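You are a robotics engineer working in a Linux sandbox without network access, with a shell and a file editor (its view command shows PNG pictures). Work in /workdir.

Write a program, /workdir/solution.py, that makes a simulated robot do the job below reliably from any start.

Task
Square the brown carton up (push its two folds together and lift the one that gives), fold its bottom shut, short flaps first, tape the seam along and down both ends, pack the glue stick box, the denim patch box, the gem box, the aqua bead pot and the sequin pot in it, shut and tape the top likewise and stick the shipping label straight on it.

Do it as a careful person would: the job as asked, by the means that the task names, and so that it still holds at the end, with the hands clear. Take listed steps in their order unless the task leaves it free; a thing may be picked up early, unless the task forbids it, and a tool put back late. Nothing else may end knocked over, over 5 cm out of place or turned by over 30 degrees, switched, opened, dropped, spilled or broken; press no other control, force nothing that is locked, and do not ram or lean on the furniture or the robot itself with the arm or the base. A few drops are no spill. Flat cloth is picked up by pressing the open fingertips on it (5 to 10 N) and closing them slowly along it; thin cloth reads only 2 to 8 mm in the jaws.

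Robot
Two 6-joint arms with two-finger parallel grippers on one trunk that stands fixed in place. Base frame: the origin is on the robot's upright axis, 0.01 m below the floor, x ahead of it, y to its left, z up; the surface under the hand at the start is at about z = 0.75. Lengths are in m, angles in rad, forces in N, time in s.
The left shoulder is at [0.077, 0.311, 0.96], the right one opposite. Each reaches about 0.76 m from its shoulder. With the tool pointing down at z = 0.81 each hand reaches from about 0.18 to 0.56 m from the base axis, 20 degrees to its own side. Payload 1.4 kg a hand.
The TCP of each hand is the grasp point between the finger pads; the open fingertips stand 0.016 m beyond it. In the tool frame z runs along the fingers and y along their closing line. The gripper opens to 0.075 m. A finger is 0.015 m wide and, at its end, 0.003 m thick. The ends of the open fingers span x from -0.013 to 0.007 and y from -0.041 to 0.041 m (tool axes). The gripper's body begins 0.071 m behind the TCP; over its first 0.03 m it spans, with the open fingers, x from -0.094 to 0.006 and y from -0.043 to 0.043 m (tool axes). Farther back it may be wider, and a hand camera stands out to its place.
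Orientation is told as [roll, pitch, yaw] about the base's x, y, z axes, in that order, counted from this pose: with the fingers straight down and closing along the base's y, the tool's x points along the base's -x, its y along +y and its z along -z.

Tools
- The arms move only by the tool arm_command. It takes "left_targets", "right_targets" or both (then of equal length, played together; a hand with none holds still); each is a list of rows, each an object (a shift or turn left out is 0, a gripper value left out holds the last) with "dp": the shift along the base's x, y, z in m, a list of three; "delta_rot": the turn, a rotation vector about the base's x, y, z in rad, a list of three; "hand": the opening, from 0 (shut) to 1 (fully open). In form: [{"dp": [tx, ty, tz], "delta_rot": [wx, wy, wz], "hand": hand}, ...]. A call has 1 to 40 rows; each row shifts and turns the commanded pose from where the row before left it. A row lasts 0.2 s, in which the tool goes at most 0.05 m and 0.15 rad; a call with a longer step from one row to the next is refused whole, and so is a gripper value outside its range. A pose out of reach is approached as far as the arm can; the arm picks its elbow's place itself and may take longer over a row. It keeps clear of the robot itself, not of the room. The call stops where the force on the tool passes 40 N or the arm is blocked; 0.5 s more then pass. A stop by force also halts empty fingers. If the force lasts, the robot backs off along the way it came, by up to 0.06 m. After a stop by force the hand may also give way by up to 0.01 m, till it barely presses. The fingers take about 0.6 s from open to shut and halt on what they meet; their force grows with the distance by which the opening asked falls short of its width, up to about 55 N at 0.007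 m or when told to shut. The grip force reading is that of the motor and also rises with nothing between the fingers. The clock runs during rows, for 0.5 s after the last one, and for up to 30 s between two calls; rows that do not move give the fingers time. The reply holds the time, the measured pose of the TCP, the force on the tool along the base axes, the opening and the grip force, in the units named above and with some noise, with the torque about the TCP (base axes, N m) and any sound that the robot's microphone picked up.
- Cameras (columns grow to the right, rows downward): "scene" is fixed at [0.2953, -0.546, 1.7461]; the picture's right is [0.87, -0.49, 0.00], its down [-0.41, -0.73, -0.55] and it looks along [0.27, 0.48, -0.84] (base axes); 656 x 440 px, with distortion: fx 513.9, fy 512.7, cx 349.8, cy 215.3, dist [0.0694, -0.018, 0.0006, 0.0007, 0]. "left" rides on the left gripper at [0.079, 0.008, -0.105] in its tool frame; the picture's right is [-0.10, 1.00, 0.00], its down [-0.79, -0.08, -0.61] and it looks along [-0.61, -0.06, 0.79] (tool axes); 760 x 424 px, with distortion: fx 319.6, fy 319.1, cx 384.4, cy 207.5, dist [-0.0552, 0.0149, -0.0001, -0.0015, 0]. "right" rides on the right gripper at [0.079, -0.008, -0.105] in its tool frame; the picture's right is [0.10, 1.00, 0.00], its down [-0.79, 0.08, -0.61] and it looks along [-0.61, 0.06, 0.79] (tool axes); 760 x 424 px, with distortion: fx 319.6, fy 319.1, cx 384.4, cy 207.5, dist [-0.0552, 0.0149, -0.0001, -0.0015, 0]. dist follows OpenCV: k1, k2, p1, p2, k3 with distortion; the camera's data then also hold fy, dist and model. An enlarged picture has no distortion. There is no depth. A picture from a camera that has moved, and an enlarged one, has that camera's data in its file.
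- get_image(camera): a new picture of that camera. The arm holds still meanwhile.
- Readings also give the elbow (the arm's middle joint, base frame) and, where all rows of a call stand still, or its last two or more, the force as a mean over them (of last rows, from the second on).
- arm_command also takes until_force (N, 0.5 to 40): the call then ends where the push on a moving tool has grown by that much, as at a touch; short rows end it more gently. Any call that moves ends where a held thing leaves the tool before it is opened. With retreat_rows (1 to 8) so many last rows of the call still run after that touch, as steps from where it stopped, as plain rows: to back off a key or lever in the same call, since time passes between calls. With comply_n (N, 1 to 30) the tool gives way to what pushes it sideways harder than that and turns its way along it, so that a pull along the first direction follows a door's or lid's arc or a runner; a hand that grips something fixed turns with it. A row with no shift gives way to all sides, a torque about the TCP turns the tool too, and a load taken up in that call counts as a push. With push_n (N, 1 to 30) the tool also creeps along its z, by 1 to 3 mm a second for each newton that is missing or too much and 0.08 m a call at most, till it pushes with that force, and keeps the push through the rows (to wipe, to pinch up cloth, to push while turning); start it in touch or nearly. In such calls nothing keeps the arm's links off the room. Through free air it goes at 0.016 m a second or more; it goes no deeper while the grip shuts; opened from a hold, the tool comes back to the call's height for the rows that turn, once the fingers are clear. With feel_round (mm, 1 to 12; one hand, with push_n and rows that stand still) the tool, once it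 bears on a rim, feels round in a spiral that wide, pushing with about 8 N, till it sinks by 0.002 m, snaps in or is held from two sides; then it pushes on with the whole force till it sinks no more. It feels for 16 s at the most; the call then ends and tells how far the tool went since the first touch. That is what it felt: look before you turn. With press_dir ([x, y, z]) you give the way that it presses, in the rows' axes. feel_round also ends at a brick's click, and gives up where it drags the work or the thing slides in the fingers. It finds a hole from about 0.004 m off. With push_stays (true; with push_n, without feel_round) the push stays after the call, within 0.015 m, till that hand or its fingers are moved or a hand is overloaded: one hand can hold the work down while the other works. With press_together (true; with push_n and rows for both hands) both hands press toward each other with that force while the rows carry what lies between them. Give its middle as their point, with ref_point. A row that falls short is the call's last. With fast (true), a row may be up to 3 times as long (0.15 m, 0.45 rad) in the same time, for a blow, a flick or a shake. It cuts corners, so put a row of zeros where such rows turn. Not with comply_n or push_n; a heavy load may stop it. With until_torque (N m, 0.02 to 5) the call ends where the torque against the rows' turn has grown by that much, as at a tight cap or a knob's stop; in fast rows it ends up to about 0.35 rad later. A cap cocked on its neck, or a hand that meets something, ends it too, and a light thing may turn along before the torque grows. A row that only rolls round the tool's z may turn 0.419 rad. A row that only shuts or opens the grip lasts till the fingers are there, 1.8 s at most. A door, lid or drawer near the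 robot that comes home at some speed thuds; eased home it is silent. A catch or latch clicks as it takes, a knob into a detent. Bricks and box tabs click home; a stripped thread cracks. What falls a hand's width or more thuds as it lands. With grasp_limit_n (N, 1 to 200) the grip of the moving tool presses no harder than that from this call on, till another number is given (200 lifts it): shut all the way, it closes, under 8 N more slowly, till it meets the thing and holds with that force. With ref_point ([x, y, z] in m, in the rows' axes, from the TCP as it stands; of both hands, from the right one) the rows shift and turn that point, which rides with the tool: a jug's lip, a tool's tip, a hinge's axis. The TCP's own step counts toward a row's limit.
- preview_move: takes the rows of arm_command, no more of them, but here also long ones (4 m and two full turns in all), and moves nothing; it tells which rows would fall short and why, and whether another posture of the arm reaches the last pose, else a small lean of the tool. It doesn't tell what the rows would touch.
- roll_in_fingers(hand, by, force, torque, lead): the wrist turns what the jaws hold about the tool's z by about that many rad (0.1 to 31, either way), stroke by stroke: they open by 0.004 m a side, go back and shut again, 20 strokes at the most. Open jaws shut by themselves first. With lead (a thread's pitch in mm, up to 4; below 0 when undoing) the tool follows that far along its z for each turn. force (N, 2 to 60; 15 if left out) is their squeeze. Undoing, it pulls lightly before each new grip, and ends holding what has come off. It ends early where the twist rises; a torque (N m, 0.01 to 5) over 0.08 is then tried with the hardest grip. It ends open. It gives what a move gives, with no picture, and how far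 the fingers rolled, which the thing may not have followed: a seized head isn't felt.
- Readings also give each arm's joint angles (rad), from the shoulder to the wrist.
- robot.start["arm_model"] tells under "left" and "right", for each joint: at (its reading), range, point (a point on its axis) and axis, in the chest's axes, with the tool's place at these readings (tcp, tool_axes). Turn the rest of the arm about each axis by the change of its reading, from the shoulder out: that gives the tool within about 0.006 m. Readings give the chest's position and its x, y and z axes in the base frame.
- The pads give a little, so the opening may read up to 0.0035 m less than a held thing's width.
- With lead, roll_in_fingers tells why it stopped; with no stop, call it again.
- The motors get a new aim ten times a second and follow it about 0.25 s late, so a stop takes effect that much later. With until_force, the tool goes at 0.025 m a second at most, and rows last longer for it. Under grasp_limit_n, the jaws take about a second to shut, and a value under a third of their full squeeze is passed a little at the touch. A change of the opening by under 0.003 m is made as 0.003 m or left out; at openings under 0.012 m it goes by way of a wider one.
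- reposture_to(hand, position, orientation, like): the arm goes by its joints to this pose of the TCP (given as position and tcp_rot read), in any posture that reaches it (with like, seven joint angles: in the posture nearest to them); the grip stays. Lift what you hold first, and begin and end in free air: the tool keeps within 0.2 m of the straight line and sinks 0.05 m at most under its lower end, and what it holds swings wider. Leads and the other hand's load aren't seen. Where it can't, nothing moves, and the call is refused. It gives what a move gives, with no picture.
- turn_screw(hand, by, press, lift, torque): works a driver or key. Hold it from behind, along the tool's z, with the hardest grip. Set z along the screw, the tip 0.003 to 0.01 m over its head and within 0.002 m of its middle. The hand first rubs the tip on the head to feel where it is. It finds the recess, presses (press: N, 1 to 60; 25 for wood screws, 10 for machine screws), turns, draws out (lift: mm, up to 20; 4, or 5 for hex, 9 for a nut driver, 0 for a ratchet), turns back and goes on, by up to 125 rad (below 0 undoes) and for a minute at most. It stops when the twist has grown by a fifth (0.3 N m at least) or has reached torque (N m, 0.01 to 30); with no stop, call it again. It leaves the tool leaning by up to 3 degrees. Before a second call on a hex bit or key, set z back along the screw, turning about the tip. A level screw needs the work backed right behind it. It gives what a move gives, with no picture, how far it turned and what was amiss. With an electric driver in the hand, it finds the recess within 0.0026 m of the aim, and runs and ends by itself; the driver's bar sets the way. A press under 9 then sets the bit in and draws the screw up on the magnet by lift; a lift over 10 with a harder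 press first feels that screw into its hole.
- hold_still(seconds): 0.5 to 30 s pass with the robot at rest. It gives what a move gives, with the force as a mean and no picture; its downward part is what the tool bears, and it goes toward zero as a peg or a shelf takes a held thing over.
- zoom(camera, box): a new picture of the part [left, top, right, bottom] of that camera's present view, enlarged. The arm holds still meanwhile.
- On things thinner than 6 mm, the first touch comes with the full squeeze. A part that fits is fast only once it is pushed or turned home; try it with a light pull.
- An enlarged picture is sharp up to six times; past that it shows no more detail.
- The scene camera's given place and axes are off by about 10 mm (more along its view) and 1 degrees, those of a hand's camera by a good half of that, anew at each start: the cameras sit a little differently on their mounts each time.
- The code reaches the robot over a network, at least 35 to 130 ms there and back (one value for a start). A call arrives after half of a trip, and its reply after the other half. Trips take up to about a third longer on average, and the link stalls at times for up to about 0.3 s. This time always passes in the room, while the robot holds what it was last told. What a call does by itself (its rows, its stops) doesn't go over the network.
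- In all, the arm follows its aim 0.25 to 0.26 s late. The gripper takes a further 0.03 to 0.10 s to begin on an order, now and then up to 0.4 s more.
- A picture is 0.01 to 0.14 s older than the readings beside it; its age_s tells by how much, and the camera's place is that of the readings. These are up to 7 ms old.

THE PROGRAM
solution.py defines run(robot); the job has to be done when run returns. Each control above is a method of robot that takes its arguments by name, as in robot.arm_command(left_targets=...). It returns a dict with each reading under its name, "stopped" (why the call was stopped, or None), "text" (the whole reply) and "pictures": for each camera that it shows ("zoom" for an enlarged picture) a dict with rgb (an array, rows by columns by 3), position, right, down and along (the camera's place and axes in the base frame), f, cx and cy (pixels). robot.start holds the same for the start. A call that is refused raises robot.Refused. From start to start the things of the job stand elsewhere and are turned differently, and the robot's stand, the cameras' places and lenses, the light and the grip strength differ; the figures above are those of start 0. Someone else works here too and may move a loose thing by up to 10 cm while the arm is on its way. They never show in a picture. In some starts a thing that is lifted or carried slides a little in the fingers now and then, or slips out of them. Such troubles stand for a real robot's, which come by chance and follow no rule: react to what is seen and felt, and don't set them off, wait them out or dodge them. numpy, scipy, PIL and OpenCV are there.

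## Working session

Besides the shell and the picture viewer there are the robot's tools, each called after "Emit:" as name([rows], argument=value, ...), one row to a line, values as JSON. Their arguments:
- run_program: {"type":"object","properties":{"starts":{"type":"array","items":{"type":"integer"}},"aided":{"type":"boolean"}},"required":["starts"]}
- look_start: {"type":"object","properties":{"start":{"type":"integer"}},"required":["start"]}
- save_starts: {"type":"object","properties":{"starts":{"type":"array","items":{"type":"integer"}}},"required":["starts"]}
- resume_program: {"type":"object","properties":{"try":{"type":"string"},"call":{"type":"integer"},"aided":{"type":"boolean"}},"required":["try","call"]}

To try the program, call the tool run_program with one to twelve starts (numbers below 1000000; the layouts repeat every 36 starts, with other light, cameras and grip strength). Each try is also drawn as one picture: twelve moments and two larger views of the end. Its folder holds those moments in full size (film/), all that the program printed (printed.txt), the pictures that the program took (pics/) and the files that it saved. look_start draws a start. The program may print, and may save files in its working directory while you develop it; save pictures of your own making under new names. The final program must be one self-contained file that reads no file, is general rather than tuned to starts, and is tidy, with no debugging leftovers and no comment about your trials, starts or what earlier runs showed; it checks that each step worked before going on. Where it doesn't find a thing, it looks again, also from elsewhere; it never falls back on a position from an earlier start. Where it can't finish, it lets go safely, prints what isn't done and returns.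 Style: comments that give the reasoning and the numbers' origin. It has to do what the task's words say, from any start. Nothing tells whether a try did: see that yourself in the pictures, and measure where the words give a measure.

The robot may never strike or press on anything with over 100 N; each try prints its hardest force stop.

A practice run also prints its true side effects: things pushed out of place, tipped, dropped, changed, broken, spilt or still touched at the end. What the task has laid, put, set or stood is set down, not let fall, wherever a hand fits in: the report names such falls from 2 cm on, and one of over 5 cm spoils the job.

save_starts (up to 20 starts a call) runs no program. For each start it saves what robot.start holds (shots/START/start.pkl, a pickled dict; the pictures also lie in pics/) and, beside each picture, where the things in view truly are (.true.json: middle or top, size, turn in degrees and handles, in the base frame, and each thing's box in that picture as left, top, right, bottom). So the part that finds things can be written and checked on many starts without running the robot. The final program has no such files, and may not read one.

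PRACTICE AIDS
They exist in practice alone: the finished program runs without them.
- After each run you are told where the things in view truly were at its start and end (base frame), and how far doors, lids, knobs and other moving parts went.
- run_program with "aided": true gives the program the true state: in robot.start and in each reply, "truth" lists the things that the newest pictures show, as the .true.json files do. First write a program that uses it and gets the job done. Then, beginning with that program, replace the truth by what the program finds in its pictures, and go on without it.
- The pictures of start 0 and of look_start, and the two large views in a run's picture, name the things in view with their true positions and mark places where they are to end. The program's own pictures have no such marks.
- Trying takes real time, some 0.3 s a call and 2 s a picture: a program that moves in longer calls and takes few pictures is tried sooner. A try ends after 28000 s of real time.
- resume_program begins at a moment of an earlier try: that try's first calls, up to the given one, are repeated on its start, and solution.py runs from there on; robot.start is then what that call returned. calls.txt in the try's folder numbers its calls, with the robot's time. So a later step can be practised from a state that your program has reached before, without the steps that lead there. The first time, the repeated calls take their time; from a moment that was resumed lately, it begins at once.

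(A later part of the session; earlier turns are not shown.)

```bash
    """Two shut fingertips on the short walls make a hinge, by which the carton is rolled over its lower edge."""
    arms = bench.arms
    if bench.carton.up != BOTTOM:
        return

    def plans():
        middle, yaw = bench.carton.middle.p, bench.carton.lid.yaw - np.pi / 2
        far = max(LONG_WALLS, key=lambda wall: bench.carton.walls().p[wall, 0])
        return [plan_roll(bench, far, vec(x - middle[0], y, 0), to * DEG - yaw) for x, y, to in zip(*grid((0.45, 0.5), (-0.03, 0.02), (0, 25)))]

    plan, inward, lying = approach(bench, CARTON, "turn the carton over", plans, 0)
    arms.settle(*SIDES, tolerance=0.004, tries=2)
    arms.move(step_of(plan, 1), speed=0.04)
    before, bench.carton = bench.carton, lying
    for k in range(1, len(plan[LEFT]) - 1):
        arms.move(step_of(plan, k), speed=0.05, push={side: PINCH_FORCE * inward[side][k] for side in SIDES})
    arms.stay(push=dict.fromkeys(SIDES, ZERO), rows=3)
    arms.move(step_of(plan, -1), speed=0.06)
    find_carton(bench, before)
    require(bench.carton.up != BOTTOM, "the carton fell back")
E
cat > k75_flaps.py <<'E'


# ----------------------------------------------------------------------------
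# Folding the flaps
# ----------------------------------------------------------------------------
def plan_splay(bench):
    carton = bench.carton
    states = [carton] * 2 + [carton.changed(flaps={(TOP, SHORT_WALLS): angle * DEG}) for angle in (-18, -36, -54, -26, -26)]
    grips, cost = flap_grips(SHORT)
    off = vec(np.r_[0.04, np.zeros(len(states) - 2), 0.04], 0, 0)
    options = {side: (stacked([state.flap_frames()[TOP, wall] for state in states]) @ grips[:, None].shifted(off), cost)
               for side, wall in carton.left_to_right(SHORT_WALLS).items()}
    score, plan = bench.weigh(options, dict.fromkeys(SIDES, FLAP_OPENING), [state.boxes() for state in states])
    return score, (plan, states[-1])


def splay_flaps(bench):
    """Bend the short top flaps outward, each in one hand's jaws: the hand with its camera is nearly as long as the carton."""
    arms = bench.arms
    plan, splayed = approach(bench, CARTON, "bend the flaps out", lambda: [plan_splay(bench)], FLAP_OPENING)
    grip_flaps(bench, plan)
    bench.carton = splayed
    arms.move({side: plan[side][2:-1] for side in SIDES}, speed=0.04)
    arms.stay(dict.fromkeys(SIDES, FLAP_OPENING), rows=1)
    arms.move(step_of(plan, -1), speed=0.1)
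    find_carton(bench)


def two_tip_strokes(frames):
    """Ways for two open fingertips to follow a flap's outer face through its `frames`, and their costs."""
    first, last, twist, untwist, face = grid(np.arange(-60, 21, 10) * DEG, np.arange(0, 61, 10) * DEG,
                                             *[np.arange(-30, 31, 10) * DEG] * 2, (0, np.pi))
    share = np.linspace(0, 1, len(frames))
    lean, twist = [a[:, None] + (b - a)[:, None] * share for a, b in ((first, last), (twist, untwist))]
    tips = Pose(vec(0.069 - 0.03 * np.abs(twist), 0, -CARD / 2), rot(EZ, twist) @ rot(EY, lean) @ rot(EZ, face)[:, None])
    # Leaning more than 45 degrees away from the camera, the fingers would lie on their sloping edges.
    on_edge = excess(lean[:, -1] * np.cos(face), 35 * DEG, 10 * DEG)
    return frames @ tips @ Pose(-TIP), (1 - np.cos(lean) + 3 * twist**2).mean(-1) + on_edge


def one_tip_strokes(frames):
    """The same for shut fingertips, which may come from any side."""
    follow = frames[-1].turn_to(frames) * vec(0, 0.3)[:, None, None, None]
    turned = (rot(follow) @ ATTITUDES[:, None]).reshape(-1, len(frames), 3, 3)
    strokes = Pose(frames @ (0.062, 0, -CARD / 2), turned) @ Pose(-TIP)
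    return strokes, 1 - dot(turned[..., 2], frames.R[..., 2]).mean(-1)


# Folds of the short flaps: angle, strokes, opening and seconds of holding. An open tube would shear under
# single tips, so there two tips a side begin. To stay in, a flap has to be pushed far into the carton.
FIRST_FOLD = 75 * DEG, two_tip_strokes, 0.07, 0.5
DEEP_FOLD = 122 * DEG, one_tip_strokes, 0.0, 30


def plan_fold(bench, fold):
    angle, strokes, opening, _ = fold
    carton, end = bench.carton.sheared(np.pi / 2), bench.carton.up
    angles = np.linspace(carton.flaps[end, SHORT_WALLS], angle, 7)
    states = [carton.changed(flaps={(end, SHORT_WALLS): pair}) for pair in (angles[0] - 22 * DEG, *angles)]
    frames = {side: stacked([state.flap_frames()[end, wall] for state in states]) for side, wall in carton.left_to_right(SHORT_WALLS).items()}
    boxes = [state.boxes() for state in states[1:2] + states[1:]]
    score, plan = bench.weigh({side: strokes(frames[side]) for side in SIDES}, dict.fromkeys(SIDES, opening), boxes)
    return score, (plan, frames, carton.changed(flaps={(end, SHORT_WALLS): 0.7 * angle}))


def fold_pair(bench, fold):
    """Fold both short flaps at once, so that the two pushes cancel and the carton stays where it is."""
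    arms, (*_, opening, hold) = bench.arms, fold
    plan, frames, folded = approach(bench, CARTON, "fold the short flaps", lambda: [plan_fold(bench, fold)], opening)
    before, bench.carton = bench.carton, folded
    for k, force in enumerate((0, 2, 3, 4, 4.5, 5, 6), 1):  # a short flap's crease yields at 4.8 N
        arms.move(step_of(plan, k), speed=0.06, push={side: force * frames[side].R[k, :, 2] for side in SIDES})
    bench.wait(hold)
    arms.move({side: plan[side][-2:0:-1] for side in SIDES}, speed=0.1, push=dict.fromkeys(SIDES, ZERO))
    find_carton(bench, before)


def near_and_far(carton):
    return sorted(LONG_WALLS, key=lambda wall: -carton.walls().p[wall] @ carton.lid.R[:, 1])


def plan_tuck(bench):
    """The left jaws start the far long flap, while the right tip holds its short flap down: 10 degrees proud, it would jam."""
    end, wall, short = bench.carton.up, near_and_far(bench.carton)[1], bench.carton.left_to_right(SHORT_WALLS)[RIGHT]
    carton = bench.carton.changed(flaps={(end, short): 95 * DEG})
    states = [carton] * 2 + [carton.changed(flaps={(end, wall): angle * DEG}) for angle in (18, 36)]
    grips, cost = flap_grips(LONG)
    off = vec(0.045, 0, 0, 0)
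    folds = stacked([state.flap_frames()[end, wall] for state in states]) @ grips[:, None].shifted(vec(off, 0, 0))
    across, attitude = grid((-0.04, -0.025, 0.025, 0.04), range(len(ATTITUDES)))
    tips = carton.flap_frames()[end, short] @ vec(0.052, across[:, None], -CARD / 2 - off)
    holds = Pose(tips, ATTITUDES[attitude, None]) @ Pose(-TIP)
    score, plan = bench.weigh({LEFT: (folds, cost), RIGHT: (holds, 0.3 * tilt(ATTITUDES[attitude]) ** 2)},
                              {LEFT: 0.02, RIGHT: 0}, [state.boxes() for state in states])
    return score, (plan, states[-1])


def shut_flap(bench, wall, side):
    """Push a long flap shut and keep it pressed down. The other hand has hold of the carton and pushes back."""
    arms, carton, end, brace = bench.arms, bench.carton, bench.carton.up, OTHER[side]
    angles = np.linspace(carton.flaps[end, wall], 89 * DEG, 7)
    states = [carton.changed(flaps={(end, wall): angle}) for angle in np.r_[angles[0] - 25 * DEG, angles]]
    frames = stacked([state.flap_frames()[end, wall] for state in states])
    plan = bench.choose("shut a long flap", {side: one_tip_strokes(frames)}, {side: 0}, [state.boxes() for state in states[1:2] + states[1:]])
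    bench.travel(step_of(plan, 0), {side: 0})
    for k, force in enumerate((0, 6, 7, 7, 7, 7, 7), 1):  # a long flap's crease yields at 7 N
        push = force * frames.R[k, :, 2]
        arms.move(step_of(plan, k), speed=0.05, push={side: push, brace: (*-0.8 * push[:2], arms.push[brace][2])})
    arms.stay(push={side: -HOLD_FORCE * EZ}, rows=3)
    bench.carton = states[-1]


def fold_long_flaps(bench):
    arms, end = bench.arms, bench.carton.up
    plan, tucked = approach(bench, CARTON, "fold a long flap", lambda: [plan_tuck(bench)], {LEFT: FLAP_OPENING, RIGHT: 0})
    before, (near, far) = bench.carton, near_and_far(bench.carton)
    arms.move({RIGHT: plan[RIGHT][1]}, speed=0.05, push={RIGHT: -1.5 * EZ})
    grip_flaps(bench, {LEFT: plan[LEFT]})
    arms.move({LEFT: plan[LEFT][2:]}, speed=0.04, push={LEFT: -3 * EZ})
    arms.move({RIGHT: plan[RIGHT][0]}, speed=0.1, push={RIGHT: ZERO})
    bench.carton = tucked
    shut_flap(bench, near, RIGHT)
    arms.move({LEFT: plan[LEFT][2]}, speed=0.05, push={LEFT: ZERO})
    arms.stay({LEFT: FLAP_OPENING}, rows=1)
    arms.move({LEFT: plan[LEFT][2].shifted(0.04 * EZ)}, speed=0.1)
    bench.carton = bench.carton.changed(flaps={(end, far): 16 * DEG})
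    shut_flap(bench, far, LEFT)
    bench.wait(20)
    bench.carton = before.changed(flaps={(end, LONG_WALLS): 53 * DEG})
    arms.move({side: arms.aim[side].shifted(0.065 * EZ - 0.03 * before.walls().R[wall, :, 2])
               for side, wall in zip(SIDES, (far, near))}, speed=0.06, push=dict.fromkeys(SIDES, ZERO))
    find_carton(bench, before)
E
python3 - <<'E'
exec(open('ed.py').read())
edit('k80',(('ROLLER, ROLLER_RADIUS','HANDLE_OPENING ='),''),
("HANDLE_OPENING = 0.05","HANDLE_WIDTH, HANDLE_OPENING = 0.022, 0.05\n# For taping the hand has to hold the gun the other way round than it can take it from where it lies."),
(('def take_gun','def gun_on_lid'),'''def take_gun(bench, grip):
    plan, = approach(bench, GUN, "take the tape gun", lambda: [(0, ({RIGHT: bench.places[GUN] @ grip @ Pose(vec(0, 0, (-0.06, 0)))},))], HANDLE_OPENING)
    bench.take(RIGHT, GUN, plan[RIGHT][1], HANDLE_WIDTH, 200)
    check_gun_in_hand(bench)


def check_gun_in_hand(bench):
    """See how the gun sits. The pads fix it across the handle, but it may slide and swing between them."""
    bench.check_hold(RIGHT)
    (_, pose, origin), (parts, inside, outside, _) = bench.held[RIGHT], LOOKS[GUN]
    views, hand = bench.views(RIGHT), bench.arms.pose(RIGHT)
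    x, quality = fit_outline(views, lambda x: hand @ nudge(x) @ pose @ parts, (0.01, 0.002, 0.006, 0.02, 0.1, 0.02), inside, outside, reaches=(40, 20, 10, 5, 5))
    if quality > GOOD_FIT:
        bench.note_hold(RIGHT, GUN, nudge(x) @ pose, origin)


def park_gun(bench):
    """Lay the gun crosswise at the right, out of the way and where the hand can take it either way round."""
    x, y, yaw = grid(np.arange(0.3, 0.53, 0.02), np.arange(-0.6, -0.35, 0.02), np.arange(-180, 180, 10) * DEG)
    places = planar(x, y, bench.table, yaw) @ Pose(-TAPING_GRIP.p * (1, 1, 0))
    points, others = places[:, None] @ GUN_SHAPE.balls()[:, :3], bench.supposing(places={k: p for k, p in bench.places.items() if k != GUN})
    cost = (((x - 0.39) / 0.1) ** 2 + excess(points[..., 1].max(-1), -0.45, 0.08) + crowding(others, points, 0.06)
            + excess(bench.carton.boxes().distance(points).min(-1), 0.1, -0.04) + footing(bench, places @ GUN_CENTRE + 0.03 * EX))
    grips = stacked([CARRY_GRIP, TAPING_GRIP])
    plan = others.choose("park the tape gun", {RIGHT: (places[:, None] @ grips, cost)}, {RIGHT: HANDLE_OPENING})
    take_gun(bench, CARRY_GRIP)
    bench.gun_home = bench.gun_home or [bench.held[RIGHT][2]]
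    bench.set_down(RIGHT, plan[RIGHT][0] @ CARRY_GRIP.inv())


def return_gun(bench):
    home, = bench.gun_home
    take_gun(bench, CARRY_GRIP)
    bench.set_down(RIGHT, home)
    has_moved(bench, GUN, [RIGHT])
    require((home.gap(bench.places[GUN]) < (0.02, 0.15)).all(), "the tape gun is not back in its place")


'''),
("lid_frame(bench.carton) @ gun_on_lid(x, z, lean * DEG) @ bench.held.inv()","bench.carton.lid @ gun_on_lid(x, z, lean * DEG) @ bench.held[RIGHT][1].inv()"),
(('def roll_tape','def plan_beside'),'''def roll_tape(bench, way):
    for pose, (*_, along, up) in zip(gun_stroke(bench, way), way):
        bench.arms.move({RIGHT: pose}, speed=0.025 if along or up else 0.05, push={RIGHT: bench.carton.lid.R @ (along, 0, up)})
        bench.check_hold(RIGHT)


'''),
("strokes = lid_frame(bench.carton) @","strokes = bench.carton.lid @"),("RIGHT: 0.022}","RIGHT: HANDLE_WIDTH}"),
(('def tape_seam','    arms.move({LEFT: hold[1]}'),'''def as_taping(bench):
    """The bench as it will be, with the flaps down and the gun in the hand."""
    held = {RIGHT: (GUN, TAPING_GRIP.inv(), None), **bench.held}
    return bench.supposing(carton=bench.carton.changed(flaps={bench.carton.up: np.pi / 2}), held=held,
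                           load={LEFT: NO_BALLS, RIGHT: GUN_SHAPE.at(held[RIGHT][1]).balls()},
                           places={name: place for name, place in bench.places.items() if name != GUN})


def rate_taping(bench):
    bench = as_taping(bench)
    first_end = bench.weigh({RIGHT: (gun_stroke(bench, UP_FIRST_END)[None], 0)}, {RIGHT: HANDLE_WIDTH}, alone=True)
    return first_end[0] + plan_straddle(bench)[0] + plan_pin(bench)[0]


def tape_seam(bench):
    """Up the right end, along the seam and down the left end, while the left hand holds the flaps down and steadies the carton."""
    arms = bench.arms
    take_gun(bench, TAPING_GRIP)

    def plans():
        (score, hold), (more, pin) = plan_straddle(as_taping(bench)), plan_pin(as_taping(bench))
        return [(score + more, ({RIGHT: gun_stroke(bench, UP_FIRST_END), LEFT: hold[LEFT].shifted(0.02 * EZ)}, hold[LEFT], pin[LEFT]))]

    _, hold, pin = approach(bench, CARTON, "tape the seam", plans, {LEFT: FULL_OPENING})
    check_gun_in_hand(bench)
    ajar, shut = bench.carton, as_taping(bench).carton
'''),
('''    roll_tape(bench, CLEAR[2:])
''','''    roll_tape(bench, CLEAR[2:])
    bench.set_down(RIGHT, bench.held[RIGHT][2])
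    find_carton(bench, ajar)


def tape_holds(bench):
    """Whether the flaps are down and the tape shows along the seam and down both ends."""
    lid = bench.carton.lid
    views = bench.look(lid.p - 0.02 * EZ, {LEFT: lid.R @ (1, 0.2, 0.7), RIGHT: lid.R @ (-1, 0.2, 0.7)}, 0.33)
    return (bench.carton.flaps[bench.carton.up] == np.pi / 2).all()
'''))
edit('k65',(('def approach',None),'''def approach(bench, name, what, make_plans, opening):
    """Choose a plan and bring the hands to its start; anew if the thing has been moved by the time they are there."""
    for look_again in (True, True, False):
        plan, *details = bench.decide(what, make_plans())
        bench.travel({side: REST[side] for side in SIDES if side not in plan})
        bench.travel(step_of(plan, 0), opening if isinstance(opening, dict) else dict.fromkeys(plan, opening))
        if not (look_again and has_moved(bench, name, [side for side in plan if side not in bench.held])):
            return plan, *details
'''))
edit('k50',('''        self.held = {}''','''        self.gun_home, self.packed = None, []
        self.held = {}'''))
edit('k85',("    lid = lid_frame(bench.carton)\n    floor = lid.shifted((bench.table + 2 * CARD - lid.p[2]) * EZ)\n","    floor = carton_floor(bench)\n"),
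("def plan_packing",'''def carton_floor(bench):
    return Pose(vec(*bench.carton.lid.p[:2], bench.table + 2 * CARD), bench.carton.lid.R)


def plan_packing'''),
("    return bench.weigh({LEFT: (strokes, cost)}, {LEFT: opening - 0.02}, touched=(name, BOARD), alone=True), floor","    score, plan = bench.weigh({LEFT: (strokes, cost)}, {LEFT: opening - 0.02}, touched=(name, BOARD), alone=True)\n    return score, (plan,)"),
(('def pack_item','    bench.travel({LEFT: stroke[2]})'),'''def draw_nearer(bench, name):
    """Drag a thing that is too far to grip toward the left arm, with a fingertip pressed on it."""
    def plans():
        place, (long, wide, high) = bench.places[name], ITEM_SIZES[name]
        toward = unit((ARM_ROOT[LEFT] - place.p) * (1, 1, 0))
        tips = place @ vec(0, 0, high) + np.outer((0, 0, 0.07, 0.07), toward) + np.outer((0.04, 0, 0, 0.04), EZ)
        score, plan = bench.weigh({LEFT: (Pose(tips, ATTITUDES[:, None]) @ Pose(-TIP), tilt(ATTITUDES) ** 2)}, {LEFT: 0}, touched=(name, BOARD), alone=True)
        return [(score, (plan,))]

    stroke = approach(bench, name, f"reach the {name}", plans, 0)[0][LEFT]
    bench.arms.settle(LEFT)
    bench.arms.move({LEFT: stroke[1]}, speed=0.04, push={LEFT: -3 * EZ})
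    bench.arms.move({LEFT: stroke[2]}, speed=0.04)
    bench.arms.move({LEFT: stroke[3]}, speed=0.06, push={LEFT: ZERO})
    find(bench, name, stroke[2].p)


def pack_item(bench, name):
    arms, wide = bench.arms, ITEM_SIZES[name][1]
    stroke = approach(bench, name, f"pack the {name}", lambda: [plan_packing(bench, name)], min(wide + 0.026, FULL_OPENING))[0][LEFT]
    y, floor = SLOTS[name][1], carton_floor(bench)
    inside = [stroke[3], *stroke[4:].shifted(0.7 * y * floor.R[:, 1]).turned(3 * DEG * np.sign(y) * floor.R[:, 0])]
    bench.take(LEFT, name, stroke[1], wide - 0.001, ITEM_GRIP)
'''),
('''    arms.stay({LEFT: wide + 0.008}, rows=1)
    bench.load[LEFT] = NO_BALLS
''','''    bench.check_hold(LEFT)
    arms.stay({LEFT: wide + 0.008}, rows=1)
    bench.packed.append(bench.forget_hold(LEFT))
'''),
('''[stroke[2]]}, speed=0.08)
''','''[stroke[2]]}, speed=0.08)
    find_carton(bench)


def rate_packing(bench):
    """The two widest things, as if they lay within easy reach, stand for all."""
    handy = planar(0.42, 0.38, bench.table + 0.05, np.pi / 2)
    return plan_splay(bench)[0] + sum(plan_packing(bench.supposing(places={name: handy}), name)[0] for name in ("denim patch box", "aqua bead pot"))


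def pack(bench):
    if not bench.packed:
        bring_carton(bench, TOP, rate_packing, lambda x, y, yaw: ((x - 0.42) / 0.05) ** 2 + (y / 0.08) ** 2 + ((yaw - 40) / 30) ** 2)
    if bench.carton.flaps[TOP, SHORT_WALLS].max() > -12 * DEG:
        splay_flaps(bench)
    for _ in range(len(SLOTS) + 3):
        scores = {name: plan_packing(bench, name)[0] for name in SLOTS if name in bench.places}
        if not scores:
            break
        name = min(scores, key=scores.get)
        if scores[name] > 8 and length((bench.places[name].p - ARM_ROOT[LEFT])[:2]) > 0.5:
            draw_nearer(bench, name)
        else:
            pack_item(bench, name)
    bench.look(carton_floor(bench).p, {RIGHT: EZ}, 0.36)
    require(len(bench.packed) == len(SLOTS), "not all things are in the carton")
'''))
E
cat > k90_label.py <<'E'


# ----------------------------------------------------------------------------
# The label
# ----------------------------------------------------------------------------
LABEL_OPENING, LABEL_GRIP, LABEL_PRESS = 0.025, 25.0, 6.0
LABEL_BITE = 0.014  # so far the jaws reach over the 0.024 that stand out from the feeder
LABEL_HANG = LABEL_LONG - LABEL_BITE
# The label droops from the jaws. It lands on its far edge, and the jaws come down round that edge by these angles.
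LAYING = vec(45, 32, 20, 10, 4) * DEG


def laying_stroke(goal, tips):
    """The fingertips' poses `tips` on the label, led to where the label lies at `goal`, and then drawn off it."""
    arc = vec(LABEL_HANG * (1 - 0.99 * np.cos(LAYING)), 0, 0.99 * LABEL_HANG * np.sin(LAYING))
    off = np.r_[np.zeros(len(arc)), 1][:, None] * (0.008 * EZ - 0.03 * tips.R[..., None, :, 2])
    return goal @ Pose(tips.p[..., None, :] + np.vstack([arc, arc[-1]]) + off, (rot(EY, 20 * DEG) @ tips.R)[..., None, :, :]) @ Pose(-TIP)


def plan_label(bench, goal):
    slant, face = grid(np.arange(-50, 51, 5) * DEG, (-1, 1))
    tips = Pose(vec(LABEL_BITE - LABEL_LONG / 2, -0.022 * np.sin(slant), 0), rot(EZ, slant) @ axes(EX, face[:, None] * EY))
    pitched = Pose(tips.p, rot(EY, 15 * DEG) @ tips.R)[:, None].shifted([(-0.04, 0, 0.004), ZERO, (-0.015, 0, 0.075)])
    taking, laying = bench.places[FEEDER] @ LABEL_ON_FEEDER @ pitched @ Pose(-TIP), laying_stroke(goal, tips)
    strokes = Pose(np.hstack([taking.p, laying.p]), np.hstack([taking.R, laying.R]))
    score, plan = bench.weigh({RIGHT: (strokes, 2 * slant**2)}, {RIGHT: 0.012}, touched=(FEEDER,), alone=True)
    return score, (plan, goal)


def take_label(bench):
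    """Pinch the label off its feeder. Returns the stroke that lays it lengthwise on a long flap, clear of the seam, and its place there."""
    arms = bench.arms
    label = bench.places[FEEDER] @ LABEL_ON_FEEDER
    views = sum((bench.look(label.p, {RIGHT: label.R @ eye}, 0.24) for eye in ((-0.7, 0.7, 1), (-0.7, -0.7, 1), (-1, 0, 0.5))), [])
    place, quality = fit_place(views, LOOKS[FEEDER][0], bench.places[FEEDER], *LOOKS[FEEDER][1:3], height=0.004)
    if quality < GOOD_FIT:
        find(bench, FEEDER, label.p)
        raise Failed("the label was not where it had been seen")
    bench.places[FEEDER] = place
    goals = [bench.carton.lid @ planar(0, y, 0, turn) for y in (-0.044, 0.044) for turn in (0, np.pi)]
    plan, goal = bench.decide("stick the label on", [plan_label(bench, goal) for goal in goals])
    stroke = plan[RIGHT]
    bench.travel({RIGHT: stroke[0]}, {RIGHT: LABEL_OPENING})
    arms.move({RIGHT: stroke[0].toward(stroke[1], 0.5)}, speed=0.04)
    arms.settle(RIGHT)
    arms.move({RIGHT: stroke[1]}, speed=0.03)
    arms.settle(RIGHT, tries=2)
    arms.stay({RIGHT: 0}, rows=1, grasp_limit_n=LABEL_GRIP)
    slipped = stroke[1].inv() @ arms.pose(RIGHT)
    arms.move({RIGHT: stroke[2]}, speed=0.04)
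    hanging = Boxes.spanning((-0.04, 0.05, -0.035, 0.035, -0.004, 0.004)).at(Pose(R=rot(EY, 25 * DEG)).shifted(-0.02 * EZ))
    bench.load[RIGHT] = hanging.at(stroke[1].inv() @ place @ LABEL_ON_FEEDER).balls()
    return stroke[3:] @ Pose(slipped.p * (1, 0, 1)), goal


def plan_dabs(bench, spots, opening):
    """Left-hand poses over and on each of the spots in turn."""
    tips = np.repeat(spots, 2, 0) + np.resize([0.012 * EZ, ZERO], (2 * len(spots), 3))
    cost = tilt(ATTITUDES) ** 2 + (opening > 0) * 100 * (ATTITUDES[:, 2, 1] ** 2 + (ATTITUDES[..., 1] @ bench.carton.lid.R[:, 0]) ** 2)
    return bench.choose("press the label on", {LEFT: (Pose(tips, ATTITUDES[:, None]) @ Pose(-TIP), cost)}, {LEFT: opening})[LEFT]


def dab(bench, stroke):
    """Press spot by spot, since rubbing would drag the carton along. The last press stays."""
    for k in range(0, len(stroke), 2):
        bench.arms.move({LEFT: stroke[max(k - 2, 0):k + 1:2]}, speed=0.06, push={LEFT: ZERO})
        bench.arms.move({LEFT: stroke[k + 1]}, speed=0.02, push={LEFT: -LABEL_PRESS * EZ})


def stick_label(bench):
    arms = bench.arms
    bench.rest(LEFT)
    stroke, goal = take_label(bench)
    bench.travel({RIGHT: stroke[0]})
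    arms.settle(RIGHT)
    bench.look(goal.p + 0.04 * EZ, {LEFT: goal.R @ (0.6, 0, 1)}, 0.26)
    arms.move({RIGHT: stroke[1:-1]}, speed=0.03)
    bench.load[RIGHT] = NO_BALLS
    hold = plan_dabs(bench, goal @ vec((0.042, 0.018, -0.006), 0, 0), 0)
    bench.travel({LEFT: hold[0].shifted(0.03 * EZ)}, {LEFT: 0})
    dab(bench, hold)
    # The glue clings to the lower finger, which is drawn out from under the label while that is held.
    arms.move({RIGHT: stroke[-2].shifted(0.004 * EZ)}, {RIGHT: 0.012}, speed=0.01)
    arms.move({RIGHT: stroke[-1]}, speed=0.02)
    arms.move({LEFT: hold[-2].shifted(0.03 * EZ)}, speed=0.06, push={LEFT: ZERO})
    bench.rest(RIGHT)
    for opening in (0.016, 0.054):
        dabs = plan_dabs(bench, goal @ vec(np.linspace(0.046, -0.046, 5), 0, 0), opening)
        bench.travel({LEFT: dabs[0].shifted(0.02 * EZ)}, {LEFT: opening})
        dab(bench, dabs)
        arms.move({LEFT: dabs[-2].shifted(0.02 * EZ)}, speed=0.06, push={LEFT: ZERO})
    find_carton(bench)
E
cat > k95_main.py <<'E'


# ----------------------------------------------------------------------------
# The job
# ----------------------------------------------------------------------------
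def bring_to_taping(bench, end):
    """The left hand fits beside the gun only with the seam at a slant, which grows with the carton's place to the left."""
    bring_carton(bench, end, lambda there: rate_taping(there) + plan_tuck(there.supposing(carton=there.carton.changed(flaps={(end, SHORT_WALLS): 1.5})))[0],
                 lambda x, y, yaw: ((x - 0.46) / 0.03) ** 2 + ((y + 0.02) / 0.06) ** 2 + ((yaw - 42 - 110 * y) / 7) ** 2)


def fold_short_flaps(bench, end):
    if end == TOP:
        bring_to_taping(bench, TOP)
    elif bench.carton.flaps[BOTTOM, SHORT_WALLS].min() < 30 * DEG:
        bring_carton(bench, BOTTOM, lambda there: plan_fold(there, FIRST_FOLD)[0], lambda x, y, yaw: ((x - 0.44) / 0.04) ** 2 + (y / 0.06) ** 2 + (yaw / 12) ** 2)
        fold_pair(bench, FIRST_FOLD)
        require(bench.carton.flaps[BOTTOM, SHORT_WALLS].min() > 30 * DEG, "a short flap stayed up")
    fold_pair(bench, DEEP_FOLD)
    require(bench.carton.flaps[end, SHORT_WALLS].min() > 70 * DEG, "a short flap sprang back")


def shut_long_flaps(bench, end):
    bring_to_taping(bench, end)
    fold_long_flaps(bench)
    require(bench.carton.flaps[end, LONG_WALLS].min() > 40 * DEG, "a long flap stayed up")


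def tape(bench):
    tape_seam(bench)
    require(tape_holds(bench), "the tape does not hold all along")


JOB = [("finding the things", survey), ("laying the tape gun ready", park_gun), ("squaring the carton up", square_up),
       ("folding the short bottom flaps", lambda bench: fold_short_flaps(bench, BOTTOM)),
       ("folding the long bottom flaps", lambda bench: shut_long_flaps(bench, BOTTOM)),
       ("taping the bottom", tape), ("turning the carton over", roll_over), ("packing", pack),
       ("folding the short top flaps", lambda bench: fold_short_flaps(bench, TOP)),
       ("folding the long top flaps", lambda bench: shut_long_flaps(bench, TOP)),
       ("taping the top", tape), ("sticking the label on", stick_label), ("putting the tape gun back", return_gun)]
E
cat > sim.py <<'E'
# kinematic dry run of the whole job over layouts: sim.py first,last layouts...
exec(open('/workdir/dev/vw.py').read())
import traceback
class KinArms(Arms):
    def __init__(s):
        s.aim=dict(REST); s.width=dict.fromkeys(SIDES,0.); s.push={k:np.zeros(6) for k in SIDES}; s.point={}; s.burden={}; s.t=0; s.worst=9; s.reply={}
    def play(s,paths,widths=None,push=None,**o):
        s.width.update(widths or {})
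        for k,p in paths.items(): s.aim[k]=p[len(p)-1]; s.worst=min(s.worst,min(margin(k,x) for x in p))
        s.t+=0.6+0.2*max(map(len,paths.values()))
    def pose(s,k): return s.aim[k]
    def opening(s,k): return max(s.width[k],0.016)
    def force(s,k): return ZERO
class KinBench(Bench):
    def __init__(s): pass
    def wait(s,t): s.arms.t+=t
    def views(s,*k): s.arms.t+=2*len(k); return []
    def decide(s,what,plans):
        sc=min(p[0] for p in plans)
        if not what.startswith('look') or sc>6: OUT.append(f"{'-'.join(w[:5] for w in what.split() if w not in('the','a','carton'))}:{sc:.1f}"+'!'*int(sc>4))
        return Bench.decide(s,what,plans)
def require(c,t):
    if 'room' in t and not c: raise Failed(t)
def find_carton(b,*a): return []
def has_moved(*a): return False
def find(b,name,near): b.places[name]=Pose(vec(*(b.arms.aim[LEFT]@TIP)[:2],b.places[name].p[2]),b.places[name].R)
def check_gun_in_hand(b): pass
def fit_place(v,parts,near,*a,**k): return near,1
def fit_outline(v,m,spread,*a,**k): return np.zeros(len(spread)),1
exec(open('/workdir/dev/stubs.py').read())
def kin(s):
    b=KinBench(); vars(b).update(vars(layout(0))); vars(b).update(vars(layout(s))); b.arms=KinArms(); b.held={}; b.gun_home=None; b.packed=[]; b.mount_errors=dict.fromkeys(SIDES,Pose())
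    if GUN not in b.places: c=b.carton.pose.p; b.places[GUN]=planar(c[0]+0.04,c[1]-0.41,b.table,0)
    return b
if __name__=='__main__':
  a,z=map(int,sys.argv[1].split(','))
  for s in map(int,sys.argv[2:]):
    b=kin(s); OUT=[]; t=time.time()
    try:
        for k,(what,step) in list(enumerate(JOB))[1:z+1]:
            if k==a: OUT=[]
            step(b); m=b.carton.middle.p
            OUT.append(f'({m[0]:.2f},{m[1]:.2f},{b.carton.lid.yaw/DEG-90:.0f})'*(k in(3,4,7,9))+f'm{b.arms.worst:.2f}!'*int(b.arms.worst<0.02)+'|'); b.arms.worst=9
    except Failed as e: OUT.append(f'FAILED {e}')
    print(s,' '.join(OUT),f'T{b.arms.t:.0f} cpu{time.time()-t:.0f}',flush=True)
E
touch stubs.py; cat > S <<'E'
#!/bin/bash
# S first,last layouts...   (two processes)
export OMP_NUM_THREADS=1 OPENBLAS_NUM_THREADS=1; r=$1; shift
echo "$@" | tr ' ' '\n' | xargs -P2 -n1 python3 /workdir/dev/sim.py $r 2>&1 | tee /tmp/sim.txt | sort -n -s
E
chmod +x S; python3 sim.py 1,12 2
```

```text
2 park-tape-gun:0.0 take-tape-gun:0.0 | squar-up:1.9 | carry:1.2 fold-short-flaps:0.1 fold-short-flaps:0.3 (0.44,0.00,0)| carry:0.2 fold-long-flap:0.3 shut-long-flap:0.1 shut-long-flap:0.3 (0.46,-0.02,42)| take-tape-gun:0.0 tape-seam:0.3 | turn-over:1.5 | carry:0.2 bend-flaps-out:0.3 pack-gem-box:0.3 pack-denim-patch-box:0.5 pack-aqua-bead-pot:0.7 pack-glue-stick-box:0.9 pack-sequi-pot:1.8 (0.42,0.00,42)| carry:0.0 fold-short-flaps:0.8 | fold-long-flap:0.3 shut-long-flap:0.1 shut-long-flap:0.4 (0.46,-0.10,28)| take-tape-gun:0.0 tape-seam:0.2 | stick-label-on:1.5 press-label-on:0.1 press-label-on:0.6 press-label-on:0.6 | take-tape-gun:0.0 | T1003 cpu31
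```

```bash
cd /workdir && ls && ls dev && wc -l dev/k[0-9]*.py
```

```text
dev
pics
runs
shots
solution.py
start0
B
L
S
build.py
cal
devlib.py
dry.py
e1.py
ed.py
k10_base.py
k20_arms.py
k30_plan.py
k40_things.py
k45_calib.py
k50_bench.py
k60_eyes.py
k65_find.py
k70_carton.py
k75_flaps.py
k80_tape.py
k85_pack.py
k90_label.py
k95_main.py
m.png
mont.py
off.py
old
sim.py
stubs.py
util.py
vw.py
   228 dev/k10_base.py
   157 dev/k20_arms.py
   185 dev/k30_plan.py
    99 dev/k40_things.py
    97 dev/k45_calib.py
   196 dev/k50_bench.py
   166 dev/k60_eyes.py
   178 dev/k65_find.py
   202 dev/k70_carton.py
   132 dev/k75_flaps.py
   146 dev/k80_tape.py
    91 dev/k85_pack.py
    92 dev/k90_label.py
    40 dev/k95_main.py
  2009 total
```

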